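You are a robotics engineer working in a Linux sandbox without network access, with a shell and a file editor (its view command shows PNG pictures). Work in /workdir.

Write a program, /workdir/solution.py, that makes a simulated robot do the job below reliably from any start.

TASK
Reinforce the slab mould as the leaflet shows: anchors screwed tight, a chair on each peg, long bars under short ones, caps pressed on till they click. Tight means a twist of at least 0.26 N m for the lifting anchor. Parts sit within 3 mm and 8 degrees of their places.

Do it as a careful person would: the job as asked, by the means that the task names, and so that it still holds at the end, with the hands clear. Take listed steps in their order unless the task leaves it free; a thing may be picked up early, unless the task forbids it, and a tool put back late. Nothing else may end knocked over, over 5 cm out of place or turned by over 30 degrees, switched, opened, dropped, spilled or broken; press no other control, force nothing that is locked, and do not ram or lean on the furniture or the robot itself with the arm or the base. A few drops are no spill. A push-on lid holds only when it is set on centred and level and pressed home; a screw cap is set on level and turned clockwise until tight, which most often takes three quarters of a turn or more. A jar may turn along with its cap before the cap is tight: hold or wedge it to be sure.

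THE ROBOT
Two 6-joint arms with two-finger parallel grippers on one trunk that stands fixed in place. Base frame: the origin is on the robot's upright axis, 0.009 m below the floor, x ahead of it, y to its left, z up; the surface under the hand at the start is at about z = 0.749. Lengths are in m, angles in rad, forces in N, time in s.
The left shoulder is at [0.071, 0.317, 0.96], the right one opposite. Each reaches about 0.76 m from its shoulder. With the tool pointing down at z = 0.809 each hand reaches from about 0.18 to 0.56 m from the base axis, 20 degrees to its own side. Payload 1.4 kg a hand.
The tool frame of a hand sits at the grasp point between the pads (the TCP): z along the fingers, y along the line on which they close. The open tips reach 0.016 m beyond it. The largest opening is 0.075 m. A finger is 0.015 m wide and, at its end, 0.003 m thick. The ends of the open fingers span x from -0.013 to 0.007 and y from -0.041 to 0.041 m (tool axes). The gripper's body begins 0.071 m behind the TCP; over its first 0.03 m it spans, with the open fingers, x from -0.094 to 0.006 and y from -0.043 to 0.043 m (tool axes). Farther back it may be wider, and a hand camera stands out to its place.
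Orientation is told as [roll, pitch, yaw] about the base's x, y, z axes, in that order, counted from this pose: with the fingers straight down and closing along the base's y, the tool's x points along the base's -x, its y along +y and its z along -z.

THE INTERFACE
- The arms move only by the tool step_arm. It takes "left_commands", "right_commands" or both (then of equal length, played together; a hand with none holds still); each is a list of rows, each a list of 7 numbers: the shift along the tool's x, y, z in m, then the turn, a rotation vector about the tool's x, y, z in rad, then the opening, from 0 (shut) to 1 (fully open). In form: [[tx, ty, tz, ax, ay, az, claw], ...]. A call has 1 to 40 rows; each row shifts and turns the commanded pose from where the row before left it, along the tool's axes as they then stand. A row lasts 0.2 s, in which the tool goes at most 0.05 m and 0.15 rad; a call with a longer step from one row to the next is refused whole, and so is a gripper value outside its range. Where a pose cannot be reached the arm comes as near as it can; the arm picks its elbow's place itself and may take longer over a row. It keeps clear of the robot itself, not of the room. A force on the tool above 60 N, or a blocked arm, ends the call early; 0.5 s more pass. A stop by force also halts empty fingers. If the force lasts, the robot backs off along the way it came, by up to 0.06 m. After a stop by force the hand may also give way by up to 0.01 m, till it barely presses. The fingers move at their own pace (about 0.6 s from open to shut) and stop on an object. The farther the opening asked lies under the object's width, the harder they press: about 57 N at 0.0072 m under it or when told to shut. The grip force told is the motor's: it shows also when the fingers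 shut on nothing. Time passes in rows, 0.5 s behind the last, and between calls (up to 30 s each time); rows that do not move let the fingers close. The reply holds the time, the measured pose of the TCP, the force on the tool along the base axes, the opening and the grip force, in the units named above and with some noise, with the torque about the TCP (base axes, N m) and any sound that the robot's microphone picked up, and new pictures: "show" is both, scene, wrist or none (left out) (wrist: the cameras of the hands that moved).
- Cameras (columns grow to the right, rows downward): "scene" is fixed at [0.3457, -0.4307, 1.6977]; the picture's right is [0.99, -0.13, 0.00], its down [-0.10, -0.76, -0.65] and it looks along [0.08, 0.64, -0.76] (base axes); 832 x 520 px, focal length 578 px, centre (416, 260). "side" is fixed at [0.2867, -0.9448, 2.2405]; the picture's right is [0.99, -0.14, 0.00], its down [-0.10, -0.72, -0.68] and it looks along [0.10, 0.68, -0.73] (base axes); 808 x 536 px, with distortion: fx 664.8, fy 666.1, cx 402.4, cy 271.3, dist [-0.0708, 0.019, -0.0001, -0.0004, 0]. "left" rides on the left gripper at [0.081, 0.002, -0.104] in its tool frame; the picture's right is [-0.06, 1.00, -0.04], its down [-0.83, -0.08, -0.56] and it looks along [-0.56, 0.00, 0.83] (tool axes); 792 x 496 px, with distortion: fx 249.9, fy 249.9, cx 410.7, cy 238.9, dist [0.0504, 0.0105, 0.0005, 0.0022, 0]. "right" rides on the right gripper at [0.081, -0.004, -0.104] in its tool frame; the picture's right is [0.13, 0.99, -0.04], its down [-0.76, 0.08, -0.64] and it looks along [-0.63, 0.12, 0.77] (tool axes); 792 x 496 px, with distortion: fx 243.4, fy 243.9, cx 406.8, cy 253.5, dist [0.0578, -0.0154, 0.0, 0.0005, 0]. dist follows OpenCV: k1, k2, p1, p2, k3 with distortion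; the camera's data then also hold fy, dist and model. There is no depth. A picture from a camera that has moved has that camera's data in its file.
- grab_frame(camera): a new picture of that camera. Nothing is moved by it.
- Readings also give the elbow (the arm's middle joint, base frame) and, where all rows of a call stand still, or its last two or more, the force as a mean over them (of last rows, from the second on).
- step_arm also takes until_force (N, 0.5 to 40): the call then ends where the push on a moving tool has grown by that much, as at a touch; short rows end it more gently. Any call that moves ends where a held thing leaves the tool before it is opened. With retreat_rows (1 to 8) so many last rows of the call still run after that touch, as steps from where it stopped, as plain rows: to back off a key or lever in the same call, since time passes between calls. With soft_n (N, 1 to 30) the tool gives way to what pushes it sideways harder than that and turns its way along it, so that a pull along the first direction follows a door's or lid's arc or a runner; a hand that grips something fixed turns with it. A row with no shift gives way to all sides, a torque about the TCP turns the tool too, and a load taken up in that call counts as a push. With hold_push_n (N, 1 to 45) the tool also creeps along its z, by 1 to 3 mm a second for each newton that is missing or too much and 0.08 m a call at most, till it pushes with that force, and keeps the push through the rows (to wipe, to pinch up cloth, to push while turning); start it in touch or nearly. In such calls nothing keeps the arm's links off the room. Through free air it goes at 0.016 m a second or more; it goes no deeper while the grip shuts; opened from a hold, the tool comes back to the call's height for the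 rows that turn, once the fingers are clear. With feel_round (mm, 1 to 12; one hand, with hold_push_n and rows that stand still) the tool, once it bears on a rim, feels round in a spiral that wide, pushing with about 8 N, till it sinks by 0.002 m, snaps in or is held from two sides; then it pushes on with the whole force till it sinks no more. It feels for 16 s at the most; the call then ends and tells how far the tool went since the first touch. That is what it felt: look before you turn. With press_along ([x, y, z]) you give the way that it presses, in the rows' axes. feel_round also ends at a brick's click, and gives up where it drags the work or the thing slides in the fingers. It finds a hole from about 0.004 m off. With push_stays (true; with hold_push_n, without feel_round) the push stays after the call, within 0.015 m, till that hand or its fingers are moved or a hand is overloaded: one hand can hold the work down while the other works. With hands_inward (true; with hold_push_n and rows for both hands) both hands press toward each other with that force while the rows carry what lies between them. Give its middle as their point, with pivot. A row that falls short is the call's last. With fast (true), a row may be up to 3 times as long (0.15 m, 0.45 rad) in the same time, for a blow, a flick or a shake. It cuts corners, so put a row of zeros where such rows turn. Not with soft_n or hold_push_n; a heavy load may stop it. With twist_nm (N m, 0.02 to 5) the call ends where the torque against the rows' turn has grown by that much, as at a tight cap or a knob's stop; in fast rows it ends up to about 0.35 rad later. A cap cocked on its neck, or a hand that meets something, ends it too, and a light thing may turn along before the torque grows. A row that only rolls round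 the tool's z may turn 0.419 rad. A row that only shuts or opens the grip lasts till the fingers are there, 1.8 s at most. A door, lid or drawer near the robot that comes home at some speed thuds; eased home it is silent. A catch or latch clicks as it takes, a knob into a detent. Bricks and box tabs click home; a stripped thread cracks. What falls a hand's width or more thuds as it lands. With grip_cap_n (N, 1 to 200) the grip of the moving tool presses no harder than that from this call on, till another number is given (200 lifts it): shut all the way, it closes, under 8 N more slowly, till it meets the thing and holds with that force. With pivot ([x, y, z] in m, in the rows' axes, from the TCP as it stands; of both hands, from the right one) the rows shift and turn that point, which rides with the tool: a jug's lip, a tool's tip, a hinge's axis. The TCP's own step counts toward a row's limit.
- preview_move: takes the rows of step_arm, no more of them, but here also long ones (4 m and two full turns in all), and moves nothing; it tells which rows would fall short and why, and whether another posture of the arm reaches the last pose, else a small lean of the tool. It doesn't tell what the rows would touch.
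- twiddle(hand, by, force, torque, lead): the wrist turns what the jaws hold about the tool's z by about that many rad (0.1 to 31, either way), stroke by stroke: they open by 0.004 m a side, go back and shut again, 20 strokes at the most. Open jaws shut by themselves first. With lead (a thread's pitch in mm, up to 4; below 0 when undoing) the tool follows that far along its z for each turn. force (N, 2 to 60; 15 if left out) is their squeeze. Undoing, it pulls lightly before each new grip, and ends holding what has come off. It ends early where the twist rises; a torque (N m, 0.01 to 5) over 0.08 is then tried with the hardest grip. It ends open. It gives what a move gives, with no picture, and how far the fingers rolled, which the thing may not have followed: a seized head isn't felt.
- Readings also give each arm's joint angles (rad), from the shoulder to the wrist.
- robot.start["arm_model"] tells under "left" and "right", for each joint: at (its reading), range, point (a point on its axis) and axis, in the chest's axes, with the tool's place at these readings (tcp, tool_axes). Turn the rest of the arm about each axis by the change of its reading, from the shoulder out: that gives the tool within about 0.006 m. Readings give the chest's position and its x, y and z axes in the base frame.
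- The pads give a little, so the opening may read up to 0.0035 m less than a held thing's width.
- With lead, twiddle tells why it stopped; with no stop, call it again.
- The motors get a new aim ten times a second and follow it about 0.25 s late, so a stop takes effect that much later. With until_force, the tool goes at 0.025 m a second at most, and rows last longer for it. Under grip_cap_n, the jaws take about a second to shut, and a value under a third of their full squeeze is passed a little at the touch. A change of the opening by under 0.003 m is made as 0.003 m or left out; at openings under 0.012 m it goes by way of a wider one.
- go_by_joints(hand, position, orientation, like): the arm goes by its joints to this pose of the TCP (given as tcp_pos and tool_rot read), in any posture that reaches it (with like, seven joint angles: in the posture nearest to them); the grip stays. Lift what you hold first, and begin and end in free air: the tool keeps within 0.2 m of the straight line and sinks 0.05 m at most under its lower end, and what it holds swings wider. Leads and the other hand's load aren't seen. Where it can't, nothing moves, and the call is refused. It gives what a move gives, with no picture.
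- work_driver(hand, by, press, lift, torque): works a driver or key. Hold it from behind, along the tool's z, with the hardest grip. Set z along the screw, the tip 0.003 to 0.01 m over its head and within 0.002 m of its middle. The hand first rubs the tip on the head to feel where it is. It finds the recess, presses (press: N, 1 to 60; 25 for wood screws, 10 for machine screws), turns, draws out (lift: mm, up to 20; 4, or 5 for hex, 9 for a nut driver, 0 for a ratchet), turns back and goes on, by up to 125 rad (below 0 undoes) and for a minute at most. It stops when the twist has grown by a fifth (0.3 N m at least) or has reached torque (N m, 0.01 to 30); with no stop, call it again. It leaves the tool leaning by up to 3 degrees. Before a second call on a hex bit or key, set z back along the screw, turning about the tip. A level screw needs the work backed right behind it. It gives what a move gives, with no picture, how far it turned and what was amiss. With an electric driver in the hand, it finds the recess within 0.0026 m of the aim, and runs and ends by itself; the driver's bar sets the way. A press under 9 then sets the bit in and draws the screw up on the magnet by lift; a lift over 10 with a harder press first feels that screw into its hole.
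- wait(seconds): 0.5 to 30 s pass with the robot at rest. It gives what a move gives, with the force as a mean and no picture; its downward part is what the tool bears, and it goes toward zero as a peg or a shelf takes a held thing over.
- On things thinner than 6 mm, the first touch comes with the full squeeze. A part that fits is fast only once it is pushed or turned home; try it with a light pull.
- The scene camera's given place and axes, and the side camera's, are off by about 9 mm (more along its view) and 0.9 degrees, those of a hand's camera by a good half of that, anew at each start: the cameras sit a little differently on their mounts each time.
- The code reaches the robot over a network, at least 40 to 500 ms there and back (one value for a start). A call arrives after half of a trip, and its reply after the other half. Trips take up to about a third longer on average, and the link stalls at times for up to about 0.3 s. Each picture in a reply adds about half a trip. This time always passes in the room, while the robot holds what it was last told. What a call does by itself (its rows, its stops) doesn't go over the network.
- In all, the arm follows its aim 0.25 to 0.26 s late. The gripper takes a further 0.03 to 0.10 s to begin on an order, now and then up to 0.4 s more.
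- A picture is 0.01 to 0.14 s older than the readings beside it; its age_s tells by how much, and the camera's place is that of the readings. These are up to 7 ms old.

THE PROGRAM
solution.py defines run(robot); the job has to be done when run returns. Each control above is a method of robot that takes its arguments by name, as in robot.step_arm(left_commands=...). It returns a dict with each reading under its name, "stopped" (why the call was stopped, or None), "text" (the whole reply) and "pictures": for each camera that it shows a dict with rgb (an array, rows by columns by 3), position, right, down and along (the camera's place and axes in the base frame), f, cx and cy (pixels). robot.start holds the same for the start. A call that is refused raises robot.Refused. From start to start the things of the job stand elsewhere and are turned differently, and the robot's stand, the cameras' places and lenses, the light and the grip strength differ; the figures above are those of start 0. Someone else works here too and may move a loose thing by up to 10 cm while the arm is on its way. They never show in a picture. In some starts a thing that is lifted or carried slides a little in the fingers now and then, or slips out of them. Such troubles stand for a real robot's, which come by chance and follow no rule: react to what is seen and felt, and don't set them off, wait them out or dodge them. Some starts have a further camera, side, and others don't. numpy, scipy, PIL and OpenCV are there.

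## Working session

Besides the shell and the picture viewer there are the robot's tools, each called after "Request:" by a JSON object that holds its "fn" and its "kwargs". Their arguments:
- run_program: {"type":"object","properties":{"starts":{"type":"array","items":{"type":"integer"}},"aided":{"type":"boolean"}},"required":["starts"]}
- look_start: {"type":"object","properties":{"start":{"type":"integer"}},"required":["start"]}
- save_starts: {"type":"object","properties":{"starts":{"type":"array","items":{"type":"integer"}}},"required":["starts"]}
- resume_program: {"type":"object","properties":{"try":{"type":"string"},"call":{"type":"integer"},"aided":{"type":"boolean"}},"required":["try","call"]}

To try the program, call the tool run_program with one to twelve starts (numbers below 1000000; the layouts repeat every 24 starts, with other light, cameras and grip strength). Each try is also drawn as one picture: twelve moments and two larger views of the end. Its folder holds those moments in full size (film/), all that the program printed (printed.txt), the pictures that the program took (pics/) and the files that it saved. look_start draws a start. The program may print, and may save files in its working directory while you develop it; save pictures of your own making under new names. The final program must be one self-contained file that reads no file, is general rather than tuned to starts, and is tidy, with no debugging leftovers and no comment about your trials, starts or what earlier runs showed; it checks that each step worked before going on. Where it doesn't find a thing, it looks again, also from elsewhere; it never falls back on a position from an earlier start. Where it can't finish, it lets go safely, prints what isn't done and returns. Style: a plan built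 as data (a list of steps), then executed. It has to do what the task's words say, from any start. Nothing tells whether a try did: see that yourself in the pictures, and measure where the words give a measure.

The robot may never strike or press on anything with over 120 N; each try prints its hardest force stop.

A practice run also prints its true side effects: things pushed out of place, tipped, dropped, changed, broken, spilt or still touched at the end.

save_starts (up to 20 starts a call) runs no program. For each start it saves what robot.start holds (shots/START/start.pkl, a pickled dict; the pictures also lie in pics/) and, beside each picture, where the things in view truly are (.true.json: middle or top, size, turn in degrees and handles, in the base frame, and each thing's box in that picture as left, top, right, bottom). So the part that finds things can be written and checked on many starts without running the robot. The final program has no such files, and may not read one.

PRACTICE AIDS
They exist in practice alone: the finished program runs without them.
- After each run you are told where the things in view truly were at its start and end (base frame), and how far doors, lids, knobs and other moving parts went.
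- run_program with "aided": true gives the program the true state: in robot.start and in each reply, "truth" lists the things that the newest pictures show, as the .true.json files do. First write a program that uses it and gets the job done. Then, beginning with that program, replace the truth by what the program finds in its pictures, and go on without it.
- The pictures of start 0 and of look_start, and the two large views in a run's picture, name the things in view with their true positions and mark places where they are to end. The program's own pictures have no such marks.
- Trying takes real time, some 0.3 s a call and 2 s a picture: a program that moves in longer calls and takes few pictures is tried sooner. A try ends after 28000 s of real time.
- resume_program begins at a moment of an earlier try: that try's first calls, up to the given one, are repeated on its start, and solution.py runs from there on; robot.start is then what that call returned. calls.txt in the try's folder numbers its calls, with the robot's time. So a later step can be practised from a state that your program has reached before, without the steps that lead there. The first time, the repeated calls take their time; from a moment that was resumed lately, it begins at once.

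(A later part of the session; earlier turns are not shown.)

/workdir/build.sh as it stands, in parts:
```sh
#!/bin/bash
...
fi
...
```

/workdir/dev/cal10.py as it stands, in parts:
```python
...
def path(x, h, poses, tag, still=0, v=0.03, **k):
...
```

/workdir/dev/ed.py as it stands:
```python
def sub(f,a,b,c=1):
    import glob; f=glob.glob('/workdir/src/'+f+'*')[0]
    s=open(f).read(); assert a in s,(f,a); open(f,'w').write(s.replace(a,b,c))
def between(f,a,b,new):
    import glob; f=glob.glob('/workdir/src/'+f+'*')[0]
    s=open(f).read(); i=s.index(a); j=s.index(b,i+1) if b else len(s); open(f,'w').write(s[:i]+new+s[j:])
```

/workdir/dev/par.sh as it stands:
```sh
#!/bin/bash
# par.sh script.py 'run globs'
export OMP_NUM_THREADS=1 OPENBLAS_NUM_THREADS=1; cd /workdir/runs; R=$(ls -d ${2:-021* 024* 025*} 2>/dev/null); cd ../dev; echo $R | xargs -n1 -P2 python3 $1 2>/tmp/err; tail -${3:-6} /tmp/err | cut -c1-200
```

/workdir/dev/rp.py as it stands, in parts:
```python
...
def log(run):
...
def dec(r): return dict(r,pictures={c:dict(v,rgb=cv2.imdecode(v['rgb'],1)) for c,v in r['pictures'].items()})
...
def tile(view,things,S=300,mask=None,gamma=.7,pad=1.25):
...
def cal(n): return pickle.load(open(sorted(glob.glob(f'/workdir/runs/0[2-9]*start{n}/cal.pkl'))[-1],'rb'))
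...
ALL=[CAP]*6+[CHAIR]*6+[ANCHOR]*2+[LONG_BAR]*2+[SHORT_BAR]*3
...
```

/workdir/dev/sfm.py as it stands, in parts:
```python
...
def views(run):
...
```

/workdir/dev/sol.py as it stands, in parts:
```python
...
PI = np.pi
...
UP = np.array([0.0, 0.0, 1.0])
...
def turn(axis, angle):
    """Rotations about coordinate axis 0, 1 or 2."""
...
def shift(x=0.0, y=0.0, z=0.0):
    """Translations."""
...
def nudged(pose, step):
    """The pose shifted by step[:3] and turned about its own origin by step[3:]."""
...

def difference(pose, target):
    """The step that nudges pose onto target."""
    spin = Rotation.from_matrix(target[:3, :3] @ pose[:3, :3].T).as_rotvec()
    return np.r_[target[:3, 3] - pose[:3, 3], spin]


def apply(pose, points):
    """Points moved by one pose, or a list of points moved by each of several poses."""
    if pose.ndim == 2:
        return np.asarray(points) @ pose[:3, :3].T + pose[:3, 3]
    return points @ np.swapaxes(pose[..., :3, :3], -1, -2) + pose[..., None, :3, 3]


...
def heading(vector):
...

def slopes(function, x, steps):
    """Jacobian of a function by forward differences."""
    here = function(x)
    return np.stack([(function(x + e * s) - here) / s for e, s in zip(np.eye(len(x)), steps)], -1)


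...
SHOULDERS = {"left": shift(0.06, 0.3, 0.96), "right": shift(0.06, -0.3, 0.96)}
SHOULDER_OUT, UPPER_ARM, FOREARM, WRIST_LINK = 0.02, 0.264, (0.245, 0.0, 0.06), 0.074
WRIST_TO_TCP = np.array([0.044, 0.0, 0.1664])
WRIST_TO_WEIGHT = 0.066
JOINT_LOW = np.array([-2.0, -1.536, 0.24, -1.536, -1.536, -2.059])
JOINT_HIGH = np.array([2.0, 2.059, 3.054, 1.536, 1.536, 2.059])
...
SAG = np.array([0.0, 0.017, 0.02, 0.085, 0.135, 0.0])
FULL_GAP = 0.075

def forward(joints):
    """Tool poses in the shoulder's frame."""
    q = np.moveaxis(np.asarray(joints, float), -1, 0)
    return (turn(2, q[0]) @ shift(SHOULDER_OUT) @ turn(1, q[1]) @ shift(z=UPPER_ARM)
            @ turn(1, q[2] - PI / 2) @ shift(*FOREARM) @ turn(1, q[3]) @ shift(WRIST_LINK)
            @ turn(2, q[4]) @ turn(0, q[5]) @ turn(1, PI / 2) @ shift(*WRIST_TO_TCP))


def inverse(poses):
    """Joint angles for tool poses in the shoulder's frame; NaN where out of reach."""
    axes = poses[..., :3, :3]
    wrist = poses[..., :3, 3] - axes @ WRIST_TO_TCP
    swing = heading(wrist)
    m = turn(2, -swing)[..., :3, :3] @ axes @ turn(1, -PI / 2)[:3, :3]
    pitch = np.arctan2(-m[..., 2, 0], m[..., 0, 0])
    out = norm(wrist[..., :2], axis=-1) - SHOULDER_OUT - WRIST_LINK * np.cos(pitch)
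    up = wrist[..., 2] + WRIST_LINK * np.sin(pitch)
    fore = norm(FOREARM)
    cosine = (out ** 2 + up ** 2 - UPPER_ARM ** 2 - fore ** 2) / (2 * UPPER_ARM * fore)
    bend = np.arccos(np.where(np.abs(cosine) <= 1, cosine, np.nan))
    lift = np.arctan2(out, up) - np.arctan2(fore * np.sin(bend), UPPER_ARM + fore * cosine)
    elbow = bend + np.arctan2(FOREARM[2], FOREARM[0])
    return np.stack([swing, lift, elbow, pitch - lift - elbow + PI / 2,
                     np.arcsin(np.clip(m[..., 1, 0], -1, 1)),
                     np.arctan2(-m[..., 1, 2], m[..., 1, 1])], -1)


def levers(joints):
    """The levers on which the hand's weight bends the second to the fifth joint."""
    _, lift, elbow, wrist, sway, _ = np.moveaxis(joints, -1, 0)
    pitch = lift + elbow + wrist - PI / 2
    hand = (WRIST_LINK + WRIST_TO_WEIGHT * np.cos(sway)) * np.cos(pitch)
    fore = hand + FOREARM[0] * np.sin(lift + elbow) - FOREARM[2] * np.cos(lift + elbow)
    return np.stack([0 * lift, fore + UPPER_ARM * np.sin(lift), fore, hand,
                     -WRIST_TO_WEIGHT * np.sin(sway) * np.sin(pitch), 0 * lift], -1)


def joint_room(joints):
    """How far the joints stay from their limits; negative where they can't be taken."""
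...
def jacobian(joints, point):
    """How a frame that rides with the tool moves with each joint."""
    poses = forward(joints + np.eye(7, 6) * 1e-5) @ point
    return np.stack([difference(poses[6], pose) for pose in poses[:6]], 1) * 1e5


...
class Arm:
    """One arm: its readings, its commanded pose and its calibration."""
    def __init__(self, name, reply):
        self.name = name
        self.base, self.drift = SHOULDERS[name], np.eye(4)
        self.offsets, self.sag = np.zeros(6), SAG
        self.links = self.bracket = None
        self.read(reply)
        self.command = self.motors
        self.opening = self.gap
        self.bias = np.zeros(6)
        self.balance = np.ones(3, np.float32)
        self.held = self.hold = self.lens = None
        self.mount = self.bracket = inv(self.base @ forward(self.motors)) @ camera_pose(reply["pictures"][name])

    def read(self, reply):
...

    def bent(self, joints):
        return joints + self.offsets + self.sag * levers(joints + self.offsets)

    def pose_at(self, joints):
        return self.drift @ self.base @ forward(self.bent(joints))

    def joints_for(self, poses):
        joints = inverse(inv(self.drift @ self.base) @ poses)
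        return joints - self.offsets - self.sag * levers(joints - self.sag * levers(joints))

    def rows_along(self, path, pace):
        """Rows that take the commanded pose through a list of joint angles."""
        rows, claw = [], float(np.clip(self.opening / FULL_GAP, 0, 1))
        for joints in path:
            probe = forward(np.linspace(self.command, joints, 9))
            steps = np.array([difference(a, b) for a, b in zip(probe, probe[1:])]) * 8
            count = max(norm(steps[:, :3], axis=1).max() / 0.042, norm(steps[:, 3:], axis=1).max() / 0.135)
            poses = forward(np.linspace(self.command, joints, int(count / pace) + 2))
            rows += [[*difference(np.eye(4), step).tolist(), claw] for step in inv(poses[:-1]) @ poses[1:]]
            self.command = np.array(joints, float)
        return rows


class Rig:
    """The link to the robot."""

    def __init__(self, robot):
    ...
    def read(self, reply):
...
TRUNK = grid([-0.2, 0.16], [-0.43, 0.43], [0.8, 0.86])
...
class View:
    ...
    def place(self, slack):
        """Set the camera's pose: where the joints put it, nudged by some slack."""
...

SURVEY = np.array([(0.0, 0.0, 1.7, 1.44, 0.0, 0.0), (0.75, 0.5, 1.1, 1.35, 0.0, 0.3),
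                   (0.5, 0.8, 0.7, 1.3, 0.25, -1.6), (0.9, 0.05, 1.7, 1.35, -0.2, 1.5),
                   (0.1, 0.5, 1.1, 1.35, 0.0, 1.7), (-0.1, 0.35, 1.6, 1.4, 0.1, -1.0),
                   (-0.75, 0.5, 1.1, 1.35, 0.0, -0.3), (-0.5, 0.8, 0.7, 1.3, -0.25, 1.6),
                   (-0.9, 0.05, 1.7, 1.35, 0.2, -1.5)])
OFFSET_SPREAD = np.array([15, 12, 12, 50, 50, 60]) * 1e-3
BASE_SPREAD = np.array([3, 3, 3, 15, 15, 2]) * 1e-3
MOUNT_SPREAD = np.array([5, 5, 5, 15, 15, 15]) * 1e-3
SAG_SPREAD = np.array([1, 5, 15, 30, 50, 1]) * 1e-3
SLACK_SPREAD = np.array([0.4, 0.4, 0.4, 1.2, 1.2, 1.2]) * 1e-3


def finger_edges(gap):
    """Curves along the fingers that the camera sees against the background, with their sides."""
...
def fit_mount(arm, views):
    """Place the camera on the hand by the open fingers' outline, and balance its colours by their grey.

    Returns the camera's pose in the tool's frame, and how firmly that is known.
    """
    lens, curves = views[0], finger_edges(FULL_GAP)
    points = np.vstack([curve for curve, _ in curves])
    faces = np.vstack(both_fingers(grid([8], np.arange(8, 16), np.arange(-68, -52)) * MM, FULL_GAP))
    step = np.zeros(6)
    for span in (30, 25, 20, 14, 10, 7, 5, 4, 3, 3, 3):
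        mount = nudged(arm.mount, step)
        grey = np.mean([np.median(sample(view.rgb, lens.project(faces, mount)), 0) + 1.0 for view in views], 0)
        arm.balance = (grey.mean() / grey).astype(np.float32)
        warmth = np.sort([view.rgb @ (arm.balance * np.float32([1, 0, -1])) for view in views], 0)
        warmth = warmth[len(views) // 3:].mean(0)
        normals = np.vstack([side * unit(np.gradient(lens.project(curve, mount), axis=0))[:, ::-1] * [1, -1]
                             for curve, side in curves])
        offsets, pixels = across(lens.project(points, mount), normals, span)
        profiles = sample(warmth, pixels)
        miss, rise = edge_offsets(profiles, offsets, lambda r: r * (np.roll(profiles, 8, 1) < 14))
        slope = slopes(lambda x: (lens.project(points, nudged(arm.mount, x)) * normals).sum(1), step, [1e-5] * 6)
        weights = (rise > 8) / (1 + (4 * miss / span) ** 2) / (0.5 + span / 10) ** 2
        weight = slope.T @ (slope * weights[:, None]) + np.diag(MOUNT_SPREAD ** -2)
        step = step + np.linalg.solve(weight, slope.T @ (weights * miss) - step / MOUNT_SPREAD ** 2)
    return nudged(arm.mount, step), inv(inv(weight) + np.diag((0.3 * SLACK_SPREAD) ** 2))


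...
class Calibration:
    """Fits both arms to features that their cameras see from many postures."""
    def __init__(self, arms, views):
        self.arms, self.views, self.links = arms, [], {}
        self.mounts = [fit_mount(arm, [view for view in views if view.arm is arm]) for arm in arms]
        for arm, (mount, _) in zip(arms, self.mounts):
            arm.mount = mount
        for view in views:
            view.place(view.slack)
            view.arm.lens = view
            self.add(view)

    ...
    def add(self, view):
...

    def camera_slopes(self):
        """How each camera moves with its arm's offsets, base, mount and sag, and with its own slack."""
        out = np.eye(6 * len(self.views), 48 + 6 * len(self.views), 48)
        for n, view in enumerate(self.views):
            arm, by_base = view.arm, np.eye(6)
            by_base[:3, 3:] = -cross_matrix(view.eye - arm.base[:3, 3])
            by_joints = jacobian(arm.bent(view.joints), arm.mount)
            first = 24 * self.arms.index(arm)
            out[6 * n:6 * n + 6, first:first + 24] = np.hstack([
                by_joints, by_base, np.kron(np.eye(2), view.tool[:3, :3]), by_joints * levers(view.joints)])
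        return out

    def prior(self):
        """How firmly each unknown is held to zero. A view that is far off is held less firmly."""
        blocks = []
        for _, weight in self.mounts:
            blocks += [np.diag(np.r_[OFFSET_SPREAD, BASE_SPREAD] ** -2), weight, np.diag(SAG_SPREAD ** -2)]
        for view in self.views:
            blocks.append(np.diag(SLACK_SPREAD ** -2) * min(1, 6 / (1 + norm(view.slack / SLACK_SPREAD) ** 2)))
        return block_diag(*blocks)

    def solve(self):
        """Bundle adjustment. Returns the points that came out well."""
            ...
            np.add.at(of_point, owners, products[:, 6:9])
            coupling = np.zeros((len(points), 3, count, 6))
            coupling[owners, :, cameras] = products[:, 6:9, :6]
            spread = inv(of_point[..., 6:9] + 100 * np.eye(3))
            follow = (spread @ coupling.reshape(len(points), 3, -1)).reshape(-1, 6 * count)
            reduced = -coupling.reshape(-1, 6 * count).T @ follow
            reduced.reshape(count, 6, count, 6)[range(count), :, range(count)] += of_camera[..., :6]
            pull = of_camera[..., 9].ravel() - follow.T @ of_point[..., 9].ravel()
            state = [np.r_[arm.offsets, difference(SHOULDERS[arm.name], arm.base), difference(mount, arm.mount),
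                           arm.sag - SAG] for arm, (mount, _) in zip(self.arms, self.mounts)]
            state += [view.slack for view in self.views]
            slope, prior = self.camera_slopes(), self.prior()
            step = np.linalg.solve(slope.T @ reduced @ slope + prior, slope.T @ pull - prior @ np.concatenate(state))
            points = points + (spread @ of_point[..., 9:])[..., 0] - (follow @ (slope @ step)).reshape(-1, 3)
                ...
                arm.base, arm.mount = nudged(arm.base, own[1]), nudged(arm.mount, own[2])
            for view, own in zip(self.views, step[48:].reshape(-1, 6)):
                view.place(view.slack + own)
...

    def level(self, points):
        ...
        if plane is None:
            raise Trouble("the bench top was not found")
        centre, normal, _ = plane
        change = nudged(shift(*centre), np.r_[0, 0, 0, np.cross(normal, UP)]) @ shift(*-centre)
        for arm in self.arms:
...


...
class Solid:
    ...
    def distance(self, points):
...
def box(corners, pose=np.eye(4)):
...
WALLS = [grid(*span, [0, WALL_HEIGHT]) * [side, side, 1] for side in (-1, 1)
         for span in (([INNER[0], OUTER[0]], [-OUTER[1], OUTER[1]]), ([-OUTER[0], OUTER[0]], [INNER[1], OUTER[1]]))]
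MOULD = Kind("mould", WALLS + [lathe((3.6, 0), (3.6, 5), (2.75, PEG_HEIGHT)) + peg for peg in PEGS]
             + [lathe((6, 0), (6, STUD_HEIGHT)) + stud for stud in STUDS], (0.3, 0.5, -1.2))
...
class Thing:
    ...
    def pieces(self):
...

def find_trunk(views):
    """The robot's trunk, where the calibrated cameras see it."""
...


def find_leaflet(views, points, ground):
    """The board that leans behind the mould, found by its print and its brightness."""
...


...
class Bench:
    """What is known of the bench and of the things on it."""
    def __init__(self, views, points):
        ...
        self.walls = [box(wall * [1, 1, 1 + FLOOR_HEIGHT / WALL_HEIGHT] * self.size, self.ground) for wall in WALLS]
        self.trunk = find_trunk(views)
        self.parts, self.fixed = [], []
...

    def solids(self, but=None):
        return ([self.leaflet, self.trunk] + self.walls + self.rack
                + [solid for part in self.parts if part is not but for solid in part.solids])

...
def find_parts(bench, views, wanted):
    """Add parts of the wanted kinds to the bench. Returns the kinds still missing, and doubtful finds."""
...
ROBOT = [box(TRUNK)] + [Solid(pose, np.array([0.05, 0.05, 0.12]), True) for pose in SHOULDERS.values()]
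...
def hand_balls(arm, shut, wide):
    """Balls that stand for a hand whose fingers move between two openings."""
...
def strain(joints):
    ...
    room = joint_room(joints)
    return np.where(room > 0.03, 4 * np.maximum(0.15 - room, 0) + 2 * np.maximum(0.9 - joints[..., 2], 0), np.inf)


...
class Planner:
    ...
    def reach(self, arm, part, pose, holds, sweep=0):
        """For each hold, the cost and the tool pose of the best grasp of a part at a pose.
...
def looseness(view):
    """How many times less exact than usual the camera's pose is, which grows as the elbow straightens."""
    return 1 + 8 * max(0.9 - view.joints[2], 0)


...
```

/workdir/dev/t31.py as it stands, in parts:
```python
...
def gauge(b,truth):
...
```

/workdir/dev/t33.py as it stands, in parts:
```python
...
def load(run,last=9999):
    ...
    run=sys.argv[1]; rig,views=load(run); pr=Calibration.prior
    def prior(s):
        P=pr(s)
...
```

```bash
cd /workdir/dev && cp sol.py sol_old.py && cp -r ../src ../old/src_032 && python3 - <<'EOF'
from ed import *
between('s1','def difference','def apply','''def difference(poses, targets):
    """The steps that nudge poses onto targets."""
    spins = Rotation.from_matrix(targets[..., :3, :3] @ np.swapaxes(poses[..., :3, :3], -1, -2))
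    return np.concatenate([(targets - poses)[..., :3, 3], spins.as_rotvec()], -1)


''')
sub('s1','''    here = function(x)
    return np.stack([(function(x + e * s) - here) / s for e, s in zip(np.eye(len(x)), steps)], -1)''','''    beside = np.stack([function(x + step) for step in 1e-5 * np.eye(len(x))], -1)
    return (beside - function(x)[..., None]) / 1e-5''')
sub('s1','def slopes(function, x, steps):','def slopes(function, x):')
sub('s4',', step, [1e-5] * 6)',', step)')
between('s2','def inverse','def levers','''def polar(poses):
    """Tool poses in the shoulder's frame as swing, slope of the arm, cosine of its bend, pitch, sway and roll."""
    axes = poses[..., :3, :3]
    wrist = poses[..., :3, 3] - axes @ WRIST_TO_TCP
    swing = heading(wrist)
    m = turn(2, -swing)[..., :3, :3] @ axes @ turn(1, -PI / 2)[:3, :3]
    pitch = np.arctan2(-m[..., 2, 0], m[..., 0, 0])
    out = norm(wrist[..., :2], axis=-1) - SHOULDER_OUT - WRIST_LINK * np.cos(pitch)
    up = wrist[..., 2] + WRIST_LINK * np.sin(pitch)
    cosine = (out ** 2 + up ** 2 - UPPER_ARM ** 2 - FOREARM ** 2) / (2 * UPPER_ARM * FOREARM)
    return np.stack([swing, np.arctan2(out, up), cosine, pitch, np.arcsin(np.clip(m[..., 1, 0], -1, 1)),
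                     np.arctan2(-m[..., 1, 2], m[..., 1, 1])], -1)


def unfolded(places, bend):
    """Joint angles from polar coordinates and the bend of the elbow."""
    swing, slope, _, pitch, sway, roll = np.moveaxis(places, -1, 0)
    lift = slope - np.arctan2(FOREARM * np.sin(bend), UPPER_ARM + FOREARM * np.cos(bend))
    return np.stack([swing, lift, STRAIGHT + bend, pitch - lift - STRAIGHT - bend + PI / 2, sway, roll], -1)


def inverse(poses):
    """Joint angles for tool poses in the shoulder's frame; NaN where out of reach."""
    places = polar(poses)
    return unfolded(places, np.arccos(np.where(np.abs(places[..., 2]) <= 1, places[..., 2], np.nan)))


''')
sub('s2','SHOULDER_OUT, UPPER_ARM, FOREARM, WRIST_LINK = 0.02, 0.264, (0.245, 0.0, 0.06), 0.074','SHOULDER_OUT, UPPER_ARM, FOREARM, WRIST_LINK = 0.02, 0.264, 0.25224, 0.074\nSTRAIGHT = 0.24017')
sub('s2','''            @ turn(1, q[2] - PI / 2) @ shift(*FOREARM) @ turn(1, q[3]) @ shift(WRIST_LINK)''','''            @ turn(1, q[2] - STRAIGHT) @ shift(z=FOREARM) @ turn(1, q[3] + STRAIGHT - PI / 2) @ shift(WRIST_LINK)''')
sub('s2','fore = hand + FOREARM[0] * np.sin(lift + elbow) - FOREARM[2] * np.cos(lift + elbow)','fore = hand + FOREARM * np.sin(lift + elbow - STRAIGHT)')
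sub('s2','-1.536, 0.24, -1.536','-1.536, 0.29, -1.536')
sub('s2','FULL_GAP = 0.075','GREATEST_SKEW, SKEW_DAMPING = 0.15, 0.0055\nFULL_GAP = 0.075')
sub('s2','    return np.stack([difference(poses[6], pose) for pose in poses[:6]], 1) * 1e5','    return difference(poses[6], poses[:6]).T * 1e5')
sub('s2','self.offsets, self.sag = np.zeros(6), SAG','self.offsets, self.skew, self.sag = np.zeros(6), np.eye(4), SAG')
between('s2','    def bent','    def rows_along','''    def bent(self, joints):
        """The true joint angles at some readings.

        They differ by offsets, by sag, and by a skew of the whole arm, which a nearly straight elbow follows in part.
        """
        joints = joints + self.offsets + self.sag * levers(joints + self.offsets)
        tools, bend = forward(joints), joints[..., 2] - STRAIGHT
        places = polar(tools)
        step = polar(self.skew @ tools) - places
        step[..., 2] *= -np.sin(bend) / (np.sin(bend) ** 2 + SKEW_DAMPING)
        step /= np.maximum(np.abs(step).max(-1, keepdims=True) / GREATEST_SKEW, 1)
        return unfolded(places + step, bend + step[..., 2])

    def pose_at(self, joints):
        return self.drift @ self.base @ forward(self.bent(joints))

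    def joints_for(self, poses, rounds=7):
        """The readings at which the tool is truly at some poses."""
        wanted = inverse(inv(self.drift @ self.base) @ poses)
        joints, fair = wanted - self.offsets, joint_room(wanted) > -0.25
        for _ in range(rounds):
            joints[fair] += wanted[fair] - self.bent(joints[fair])
            joints[..., 2] = np.maximum(joints[..., 2], JOINT_LOW[2])
        return joints

''')
between('s4','SURVEY = ','SLACK_SPREAD = ','''SURVEY = np.array([(0.0, 0.0, 1.7, 1.44, 0.0, 0.0), (0.75, 0.5, 1.1, 1.35, 0.0, 0.3),
                   (0.7, 0.95, 0.45, 1.45, 0.0, -0.6), (0.5, 0.8, 0.7, 1.3, 0.25, -1.6),
                   (0.9, 0.05, 1.7, 1.35, -0.2, 1.5), (0.1, 0.5, 1.1, 1.35, 0.0, 1.7),
                   (-0.1, 0.35, 1.6, 1.4, 0.1, -1.0), (-0.75, 0.5, 1.1, 1.35, 0.0, -0.3),
                   (-0.7, 0.95, 0.45, 1.45, 0.0, 0.6), (-0.5, 0.8, 0.7, 1.3, -0.25, 1.6),
                   (-0.9, 0.05, 1.7, 1.35, 0.2, -1.5)])
WORKING_AREA = inverse(shift([0.35, 0.22, 0.42, 0.3, 0.3], [0, 0, 0, -0.2, 0.2], -0.08) @ turn(1, PI))
READING_SPREAD = np.array([1, 3, 3, 4, 4]) * 1e-3
OFFSET_SPREAD = np.array([10, 12, 12, 50, 50, 60]) * 1e-3
SKEW_SPREAD = np.array([12, 6, 5, 15, 25, 20]) * 1e-3
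MOUNT_SPREAD = np.array([5, 5, 5, 15, 15, 15]) * 1e-3
SAG_SPREAD = np.array([1, 5, 15, 30, 50, 1]) * 1e-3
''')
sub('s4','''        for arm, (mount, _) in zip(arms, self.mounts):
            arm.mount = mount
''','''        self.errors = np.zeros(48)
        self.assume(self.errors)
''')
between('s4','    def camera_slopes','    def prior','''    def assume(self, errors):
        """Give the arms some offsets, skew, mount and sag.

        Returns how far their readings are then off in the working area, where that is known to be little.
        """
        misses = []
        for arm, (mount, _), (offsets, skew, step, sag) in zip(self.arms, self.mounts, errors.reshape(2, 4, 6)):
            arm.offsets, arm.skew, arm.mount, arm.sag = offsets, nudged(np.eye(4), skew), nudged(mount, step), SAG + sag
            misses.append((forward(arm.bent(WORKING_AREA)) - forward(WORKING_AREA))[:, :3, 3].T / READING_SPREAD)
        return np.ravel(misses)

    def camera_steps(self, errors):
        """How far each camera would have to move if the arms had some errors."""
        self.assume(errors)
        joints = np.array([view.joints for view in self.views])
        cameras = {arm: arm.pose_at(joints) @ arm.mount for arm in self.arms}
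        return difference(np.array([view.pose for view in self.views]),
                          np.array([cameras[view.arm][n] for n, view in enumerate(self.views)])).ravel()

''')
sub('s4','np.r_[OFFSET_SPREAD, BASE_SPREAD]','np.r_[OFFSET_SPREAD, SKEW_SPREAD]')
between('s4','            state = [np.r_[arm.offsets','            for view, own in zip(self.views, step[48:]','''            slope, prior = np.hstack([slopes(self.camera_steps, self.errors), np.eye(6 * count)]), self.prior()
            by_errors = np.pad(slopes(self.assume, self.errors), ((0, 0), (0, 6 * count)))
            state = np.concatenate([self.errors] + [view.slack for view in self.views])
            step = np.linalg.solve(slope.T @ reduced @ slope + by_errors.T @ by_errors + prior,
                                   slope.T @ pull - by_errors.T @ self.assume(self.errors) - prior @ state)
            points = points + (spread @ of_point[..., 9:])[..., 0] - (follow @ (slope @ step)).reshape(-1, 3)
            self.errors = self.errors + step[:48]
            self.assume(self.errors)
''')
sub('s4','''        centre, normal, _ = plane
        change = nudged(shift(*centre), np.r_[0, 0, 0, np.cross(normal, UP)]) @ shift(*-centre)''','''        centre = np.mean([arm.pose_at(WORKING_AREA[0])[:3, 3] for arm in self.arms], 0)
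        change = nudged(shift(*centre), np.r_[0, 0, 0, np.cross(plane[1], UP)]) @ shift(*-centre)''')
between('s6','def find_trunk','def find_leaflet','')
sub('s6','self.trunk = find_trunk(views)','self.trunk = box(TRUNK)')
EOF
cd ..; ./build.sh; cd dev; cat > t36.py <<'EOF'
from t33 import *
np.set_printoptions(precision=1)
run=sys.argv[1]; rig,views=load(run); t=time.time()
extra=[views[34+k] for k in (6,16,26,36)]
c=Calibration(rig.arms,views[:18]+extra); c.solve()
for v in views[18:34]: v.place(np.zeros(6)); c.add(v)
pts=c.solve(); t=time.time()-t; b=Bench(c.views,pts); find_parts(b,c.views,ALL); G=gauge(b,cal(run[-3:])[3]); o=[f'{run} t {t:.0f} gauge {difference(shift(.4,0,.8),G[0]@shift(.4,0,.8))*1e3} {G[2]*1e3:.2f} {G[3]:.4f}']
rest=[v for v in views[34:] if v not in extra]
for v in rest: v.place(np.zeros(6)); c.add(v)
pr=Calibration.prior; E=c.errors.copy(); ass=c.assume
c.assume=lambda e: ass(E)
def prior(s):
    P=pr(s); P[48+6*38:,48+6*38:]=np.diag(np.tile((20*SLACK_SPREAD)**-2,len(rest))); return P
Calibration.prior=prior; c.solve()
for a in rig.arms:
    o.append(f'{a.name} {difference(SHOULDERS[a.name],a.base)*1e3} skew {difference(np.eye(4),a.skew)*1e3} {a.offsets*1e3}')
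    o.append(' '.join('%.2f:%.1f'%(v.joints[2],norm((v.tool-a.pose_at(v.joints))[:3,3])*1e3) for v in rest if v.arm is a))
print('\n'.join(o))
EOF
./par.sh t36.py '033*'
```

```text
033_start248 t 44 gauge [-0.6  0.8  1.8 -0.3  0.4 -0.4] 0.87 0.9977
left [ 0.1  0.1  0.  -0.9  0.9  0. ] skew [ 21.7   2.1  -4.2  -5.6 -13.6   6.9] [ -7.4   2.1   3.5  84.2 -12.6  21.4]
1.17:1.8 0.98:1.2 0.81:2.5 0.69:1.0 0.60:1.3 0.51:1.8 0.40:2.9 0.32:3.7 0.33:3.4 1.14:0.5 0.98:1.2 0.79:1.2 0.68:1.5 0.61:1.9 0.51:2.3 0.38:2.5 0.34:2.9 0.30:2.8
right [ 0.1  0.1  0.6 -0.9  0.9  0. ] skew [  5.6  -3.   -2.5   1.8 -20.7   5.5] [-3.2 11.1 -4.2 25.7 -1.1 37.1]
1.15:0.6 0.95:0.3 0.78:0.4 0.68:0.4 0.55:0.4 0.48:0.7 0.42:0.6 0.33:1.4 0.25:1.0 1.16:0.9 0.97:0.8 0.81:1.0 0.68:0.8 0.59:0.6 0.54:0.1 0.35:1.3 0.32:3.6 0.33:3.6
033_start246 t 46 gauge [-0.2 -0.7  1.1 -1.   0.4 -1.1] 0.67 0.9990
left [ 0.  -0.   0.   0.   0.1 -0. ] skew [  0.7   1.4  -3.1  -0.8 -27.6   2. ] [  0.5  14.6  -6.2   8.7  -0.4 -40.3]
1.15:1.1 0.97:0.6 0.80:0.5 0.67:0.4 0.55:0.3 0.46:0.3 0.32:0.1 0.28:0.7 0.28:1.0 1.13:0.9 0.96:1.2 0.81:1.0 0.68:0.7 0.58:0.5 0.49:0.6 0.35:0.4 0.32:0.7 0.29:0.8
right [ 0.  -0.   0.   0.   0.1 -0. ] skew [-15.    0.1   1.2  -1.1 -19.6 -15.3] [ 15.9   5.6   0.3 -69.9   2.3 -17. ]
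1.17:0.7 0.97:1.5 0.82:1.3 0.70:1.5 0.62:2.1 0.58:2.6 0.43:3.2 0.37:3.2 0.28:8.4 1.15:0.6 0.97:0.9 0.82:1.4 0.69:1.3 0.59:1.6 0.52:1.1 0.36:0.6 0.34:0.2 0.31:0.8
033_start258 t 43 gauge [-0.  -0.2  1.4  0.6  0.4 -2.1] 0.69 0.9986
left [-0.2  0.1 -1.5 -1.8 -2.6 -0. ] skew [ 15.    0.5  -2.   -1.  -11.6  27.9] [-21.9   5.6   0.3  66.8  -6.3 -40.6]
1.18:0.4 0.99:0.3 0.83:0.8 0.68:4.0 0.62:3.6 0.54:1.8 0.41:1.0 0.38:1.8 0.32:2.9 1.14:0.3 0.96:0.5 0.82:0.7 0.67:1.7 0.62:2.4 0.52:2.7 0.39:1.6 0.27:3.2 0.27:3.1
right [-0.2  0.1 -0.4 -1.8 -2.6 -0. ] skew [  7.4   0.8  -0.3   4.  -19.1  12.9] [  1.1  11.5   6.2  21.3 -30.8 -38.9]
1.17:0.5 0.98:0.4 0.83:0.6 0.67:0.4 0.59:0.4 0.51:0.4 0.35:1.7 0.30:2.7 0.29:3.4 1.14:0.4 0.97:0.7 0.82:0.7 0.70:0.9 0.59:0.7 0.50:0.4 0.42:0.8 0.33:1.3 0.31:2.1
```

```bash
cd /workdir/dev && cat > t37.py <<'EOF'
from rp import *
from scipy.optimize import least_squares
np.set_printoptions(precision=3)
D=[]
for n in (246,248,258):
    rig,c,(G,_,_,sc)=pickle.load(open(f'/tmp/sw_{n}.pkl','rb')); ang={}
    for i,(_,k,r) in enumerate(log(f'033_start{n}')):
        if isinstance(r,dict): ang[i]={h:r[h+'_joint angles'] for h in ('left','right')}
    for a in rig.arms:
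        V=[v for v,m in zip(c.views,c.stats[2]) if v.arm is a and m>40 and v.joints[2]>.3]
        D.append((f'{n}{a.name[0]}',np.array([v.joints for v in V]),np.array([inv(SHOULDERS[a.name])@G@v.pose for v in V]),a.mount,np.r_[a.offsets,difference(np.eye(4),inv(SHOULDERS[a.name])@G@a.base),np.zeros(19)],np.array([ang[v.call][a.name][3] for v in V])))
def model(q0,x,mode,L,lam,el):
    q=q0+x[:6]+(SAG+x[18:24])*levers(q0+x[:6]); K=nudged(np.eye(4),x[6:12]); T=forward(q); p=polar(T); b=q[:,2]-STRAIGHT; s=polar(K@T)-p
    g=lambda b: np.sin(b)/(np.sin(b)**2+lam)
    if mode=='lin': s[:,2]*=-g(b)
    if mode=='ang': s[:,2]*=-g(b+el-q0[:,2])
    if mode=='two':
        c=s[:,2]+p[:,2]; b1=b-s[:,2]*g(b); b1=b+np.clip(b1-b,-L,L); s[:,2]=b1-(c-np.cos(b1))*g(b1)-b
    if mode in('mid','true'):
        d=0*b
        for _ in range(8): d=np.clip(-s[:,2]*g(np.abs(b+d*(.5 if mode=='mid' else 1))),-L,L)
        s[:,2]*=-g(np.abs(b+d*(.5 if mode=='mid' else 1)))
    s/=np.maximum(np.abs(s).max(-1,keepdims=True)/L,1)
    return forward(unfolded(p+s,b+s[:,2]))
SP=np.r_[OFFSET_SPREAD,SKEW_SPREAD,[.001]*3,[.01]*3,SAG_SPREAD,[.001]*3,[.002]*3,.003]
def res(x,d,*m):
    P=nudged(np.eye(4),x[24:30])@model(d[1],x,*m,d[5])@nudged(d[3],x[12:18]); P[:,:3,3]*=1+x[30]
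    return np.r_[(difference(P,d[2])/SLACK_SPREAD).ravel(),x/SP]
for m in [('lin',.15,.0055),('lin',.15,.002),('lin',.15,.012),('lin',.2,.0055),('lin',.12,.0055),('ang',.15,.0055),('mid',.15,.0055),('true',.15,.0055),('true',.15,.02),('two',.15,.0055),('mid',.2,.0055)]:
    R=[least_squares(res,d[4],args=(d,*m),x_scale=SP,loss='soft_l1',max_nfev=25) for d in D]
    print(m,np.array([r.cost for r in R]).round(),flush=True)
EOF
python3 t37.py
```

```text
('lin', 0.15, 0.0055) [ 51. 106. 113.  57. 107.  48.]
('lin', 0.15, 0.002) [ 51. 111. 120.  60. 113.  50.]
('lin', 0.15, 0.012) [ 50. 104. 106.  62. 108.  47.]
('lin', 0.2, 0.0055) [ 51. 148. 146.  57. 136.  61.]
('lin', 0.12, 0.0055) [ 51.  98. 124.  62. 114.  49.]
('ang', 0.15, 0.0055) [ 51. 107. 113.  57. 103.  48.]
('mid', 0.15, 0.0055) [ 51. 108. 135.  68. 112.  65.]
('true', 0.15, 0.0055) [ 51. 112. 129.  61. 187.  89.]
('true', 0.15, 0.02) [ 50. 111. 173.  82. 291. 138.]
('two', 0.15, 0.0055) [ 51. 106. 180.  86. 204. 120.]
('mid', 0.2, 0.0055) [ 51. 151. 161.  74. 161.  65.]
```

```bash
cd /workdir/dev && python3 - <<'EOF'
from ed import *
sub('s2','0.15, 0.0055','0.145, 0.008')
sub('s8b','return 1 + 8 * max(0.9 - view.joints[2], 0)','return 1 + 5 * max(0.9 - view.joints[2], 0)')
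sub('s8a','+ 2 * np.maximum(0.9 - joints[..., 2], 0)','+ 2 * np.maximum(0.8 - joints[..., 2], 0)')
sub('s6','''        self.trunk = box(TRUNK)
''','''        self.bumps = [box(piece * self.size, self.mould.pose) for piece in MOULD.pieces[len(WALLS):]]
        self.trunk = box(TRUNK)
''')
sub('s6','+ self.walls + self.rack\n','+ self.walls + self.rack + self.bumps\n')
EOF
cd ..; ./build.sh; cd dev; mkdir -p ../cal; cat > recal.py <<'EOF'
from t33 import *
np.set_printoptions(precision=1)
run=sys.argv[1]; n=run[-3:]; truth=pickle.load(open(sorted(glob.glob(f'/workdir/runs/0[2-9]*start{n}/cal.pkl'))[-1],'rb'))[3]
rig,views=load(run)
c=Calibration(rig.arms,views[:18]); c.solve()
for v in views[18:]: v.place(np.zeros(6)); c.add(v)
pts=c.solve(); b=Bench(c.views,pts); w,_=find_parts(b,c.views,ALL); G=gauge(b,truth)
print(n,[k.name for k in w],difference(shift(.4,0,.8),G[0]@shift(.4,0,.8))*1e3,'%.2f %.4f'%(G[2]*1e3,G[3]),'slack %.1f'%max(norm(v.slack[:3])*1e3 for v in views),flush=True)
for v in views: v.__dict__.pop('features',None)
P=[(p.kind.name,p.pose) for p in b.parts]; b.parts=[]
pickle.dump((rig,b,views,truth,P),open(f'/workdir/cal/{n}.pkl','wb'))
EOF
(./par.sh recal.py > /tmp/recal.txt 2>&1 &) ; python3 lg.py 032_start281 558 578
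```

```text
558 go_b l 1 cl0.0 t1403.1 [492.9 111.7 856.8] [ 0.089 -0.134 -0.04 ] F [5.6, -1.9, 0.0] gap 0.0751 0.1 [0.42 0.98 0.87 1.21 1.7  0.38]
559 step l 21 cl67.1 t1408.2 [ 296.5 -219.   829.9] [-0.037 -0.541 -0.473] F [1.4, -3.2, 1.9] gap 0.067 0.1 [1.19 1.04 0.9  0.75 1.89 0.64]
560 step l 1 cl67.1 t1409.6 [ 295.6 -217.3  814.9] [-0.026 -0.538 -0.476] F [-2.0, 4.7, 0.8] gap 0.067 0.0 [1.19 1.05 0.93 0.72 1.89 0.64]
561 go_b l 1 cl0.0 t1410.8 [ 296.  -217.5  815.6] [-0.028 -0.537 -0.476] F [-0.3, 0.8, 0.1] gap 0.067 0.0 [1.19 1.05 0.93 0.72 1.89 0.64]
562 go_b r 1 cl0.0 t1411.9 [ 222.5 -503.8 1031.3] [-0.007 -0.143 -0.892] F [-0.1, 0.3, -0.8] gap 0.0751 0.1 [-0.89  0.01  1.59  1.4   1.58  0.  ]
563 go_b l 1 cl0.0 t1413.3 [ 296.  -217.4  815.6] [-0.028 -0.537 -0.476] F [0.0, -0.4, 0.4] gap 0.067 0.0 [1.19 1.05 0.93 0.72 1.89 0.64]
564 step l 9 cl67.1 t1416.0 [ 295.1 -214.3  819.6] [-0.021 -0.533 -0.478] F [1.5, -4.3, 0.5] gap 0.067 0.2 [1.19 1.04 0.94 0.73 1.89 0.64]
565 step l 1 cl67.1 t1417.4 [ 295.2 -217.2  815.5] [-0.023 -0.541 -0.475] F [-2.5, 7.3, 0.8] gap 0.067 0.1 [1.2  1.05 0.94 0.72 1.9  0.64]
566 step l 1 cl67.1 t1418.4 [ 295.3 -217.6  815.8] [-0.024 -0.543 -0.473] F [-1.2, 3.3, 0.6] gap 0.067 0.0 [1.2  1.05 0.94 0.71 1.9  0.64]
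567 go_b l 1 cl0.0 t1419.5 [ 295.9 -217.6  816.6] [-0.026 -0.544 -0.473] F [-0.5, -1.0, -0.4] gap 0.067 0.1 [1.19 1.05 0.94 0.71 1.9  0.64]
568 go_b r 1 cl0.0 t1420.6 [ 222.5 -503.7 1031.3] [-0.007 -0.143 -0.892] F [-0.3, 0.3, 0.2] gap 0.0751 0.1 [-0.89  0.01  1.59  1.4   1.58  0.  ]
569 go_b l 1 cl0.0 t1422.0 [ 296.  -217.5  816.4] [-0.026 -0.544 -0.473] F [0.0, -0.5, -0.2] gap 0.067 0.2 [1.19 1.05 0.94 0.71 1.9  0.64]
570 step l 9 cl67.1 t1424.7 [ 297.9 -220.1  829.7] [-0.033 -0.55  -0.468] F [0.4, -1.0, 1.0] gap 0.067 0.1 [1.19 1.04 0.9  0.75 1.9  0.64]
571 step l 1 cl67.1 t1426.0 [ 296.2 -217.   816.5] [-0.025 -0.541 -0.473] F [-1.2, 6.4, 0.0] gap 0.067 0.1 [1.19 1.05 0.94 0.72 1.9  0.64]
572 go_b l 1 cl0.0 t1427.1 [ 296.7 -216.9  817. ] [-0.024 -0.543 -0.473] F [0.0, -0.1, 0.2] gap 0.067 0.0 [1.19 1.05 0.94 0.72 1.9  0.64]
573 go_b r 1 cl0.0 t1428.2 [ 222.5 -503.7 1031.3] [-0.007 -0.143 -0.892] F [0.2, 0.1, 0.4] gap 0.0751 0.0 [-0.89  0.01  1.59  1.4   1.58  0.  ]
574 go_b l 1 cl0.0 t1429.5 [ 296.7 -216.8  816.8] [-0.024 -0.543 -0.473] F [0.6, -0.7, 0.0] gap 0.067 0.0 [1.19 1.05 0.94 0.72 1.9  0.64]
575 step l 11 cl67.1 t1432.6 [ 294.4 -220.1  831.6] [-0.016 -0.557 -0.665] F [-1.3, -0.9, 1.4] gap 0.067 0.1 [1.19 0.99 0.99 0.65 1.82 0.45]
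576 step l 1 cl67.1 t1434.0 [ 295.  -216.5  809.3] [-0.007 -0.543 -0.672] F [-0.5, -0.6, 0.8] gap 0.067 0.2 [1.18 1.02 1.03 0.61 1.82 0.45]
577 step l 1 cl67.1 t1435.1 [ 294.9 -216.4  797.8] [-0.009 -0.541 -0.672] F [0.5, -1.9, 1.5] gap 0.067 0.1 [1.18 1.03 1.05 0.58 1.82 0.45]
578 step l 1 cl67.1 t1436.2 [ 295.9 -215.4  782.6] [-0.009 -0.541 -0.672] F [0.3, -3.3, 0.6] gap 0.067 0.0 [1.18 1.05 1.07 0.53 1.82 0.44]
```

```bash
cd /workdir/dev && cat > t38.py <<'EOF'
from rp import *
np.set_printoptions(precision=1)
B=[]
for n in range(240,264,2):
    r=dec(next(log(glob.glob(f'../runs/02[145]_start{n}')[0].split('/')[-1]))[2]); B+=[Arm(h,r).bracket[:3,3] for h in ('left','right')]
B=np.array(B)*1e3; print(B.mean(0),B.std(0))
for d in sorted(glob.glob('../runs/0[123]*')):
    if not os.path.exists(d+'/log.pkl'): continue
    for i,(n,k,r) in enumerate(log(d.split('/')[-1])):
        if i==0: r0=r
        if isinstance(r,dict) and 'would meet' in r['text']:
            for h in ('left','right'):
                L=[l for l in r['text'].splitlines() if 'would meet' in l and l.startswith(h)]
                if not L: continue
                a=Arm(h,r0); m=a.bracket[:3,3]*1e3; a.bracket=None; a.read(r); T=SHOULDERS[h]@forward(a.motors); a.mount=shift(*B.mean(0)/1e3)
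                b=hand_balls(a,a.gap,a.gap); D=ROBOT[0].distance(apply(T,b[:,:3]))-b[:,3]
                print(d[-12:],i,h,m,'nearest',b[D.argmin()]*1e3,'%.1f'%(D.min()*1e3),'cam',apply(T,a.mount[:3,3])*1e3,'trunk dir in tool',-T[0,:3]*10,L[0][-62:-20])
EOF
python3 t38.py 2>&1 | tail -22
```

```text
[  82.1    0.3 -103.2] [2.8 8.7 2. ]
028_start263 147 right [  81.9   -8.6 -100.8] nearest [-92.  -52.  -59.    2.3] 4.3 cam [ 227.8 -530.9  874.6] trunk dir in tool [-9.9  1.5 -0.7] arm would meet the robot's body; short by 
028_start263 148 right [  81.9   -8.6 -100.8] nearest [-92.  -52.  -59.    2.3] 4.3 cam [ 227.8 -530.9  874.6] trunk dir in tool [-9.9  1.5 -0.7] arm would meet the robot's body; short by 
032_start281 560 left [  82.1   11.4 -104.2] nearest [  82.1    0.3 -103.2   22. ] 5.4 cam [ 187.3 -158.1  861.4] trunk dir in tool [ 7.6 -4.7 -4.4] arm would meet the robot's body; short by 
032_start281 566 left [  82.1   11.4 -104.2] nearest [  82.1    0.3 -103.2   22. ] 4.6 cam [ 186.5 -158.8  861.7] trunk dir in tool [ 7.6 -4.7 -4.5] m would meet the robot's body; short by 0.
032_start281 571 left [  82.1   11.4 -104.2] nearest [  82.1    0.3 -103.2   22. ] 5.7 cam [ 187.6 -158.2  862.7] trunk dir in tool [ 7.6 -4.7 -4.5] arm would meet the robot's body; short by 
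```

```bash
sleep 500; cat /tmp/recal.txt
```

```text
240 ['cap'] [-0.4 -0.4  1.6  0.7 -0.4 -1.6] 0.61 0.9991 slack 1.6
244 [] [-0.2  0.   2.1  0.3  0.8 -0. ] 0.49 0.9999 slack 0.9
241 [] [-0.4 -0.1  2.  -0.6 -0.   0.9] 0.58 0.9988 slack 0.8
242 [] [-0.4  0.   1.3 -0.4  0.2  1.1] 0.58 0.9991 slack 0.8
243 [] [ 0.6 -0.1  2.2  0.8 -0.3  0.1] 0.59 0.9990 slack 1.4
245 [] [ 0.3  0.3  1.8 -0.2 -0.1 -0.2] 0.55 0.9986 slack 0.9
246 [] [ 0.5 -0.6  1.6 -0.3 -0.2  1. ] 0.84 0.9980 slack 1.4
247 [] [ 0.4 -0.4  1.8  0.5  0.3  1.9] 0.43 0.9998 slack 3.5
248 [] [ 0.5  0.4  1.5 -0.3  0.4 -0.1] 0.75 0.9984 slack 1.0
249 [] [ 0.1  0.6  1.9 -0.5 -0.2 -0.7] 0.55 0.9990 slack 0.8
251 [] [ 0.3 -0.3  1.5  0.3  0.8 -0.9] 0.51 0.9996 slack 0.7
250 [] [ 0.2 -0.1  1.3 -0.5  0.2 -0.5] 0.47 1.0000 slack 1.0
253 [] [ 0.3 -0.6  1.8  1.6 -0.3  0.7] 0.59 0.9998 slack 0.9
252 [] [-0.  -0.2  1.7  0.3 -1.7  0.5] 0.63 0.9984 slack 0.9
255 [] [ 0.5 -0.9  1.4  0.3 -1.  -1.8] 0.56 1.0001 slack 0.8
254 [] [-0.  -0.3  1.8  1.2  0.5 -0.9] 0.69 0.9985 slack 0.7
256 [] [ 0.6  0.   1.7 -0.3 -0.1  1. ] 0.57 0.9989 slack 2.3
257 [] [ 0.   0.1  1.5  0.5 -0.3 -1.8] 0.52 0.9991 slack 0.7
258 [] [-0.6 -0.1  1.4  0.2  0.3 -1.5] 0.48 0.9996 slack 1.0
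259 [] [ 0.6  0.1  1.6  0.9 -0.3  2.7] 0.61 0.9987 slack 0.6
260 [] [ 0.  -0.5  1.9 -0.7  0.2 -1.1] 0.65 0.9993 slack 1.6
261 [] [ 0.2 -0.1  1.3 -0.8  0.  -0.1] 0.62 0.9992 slack 0.9
```

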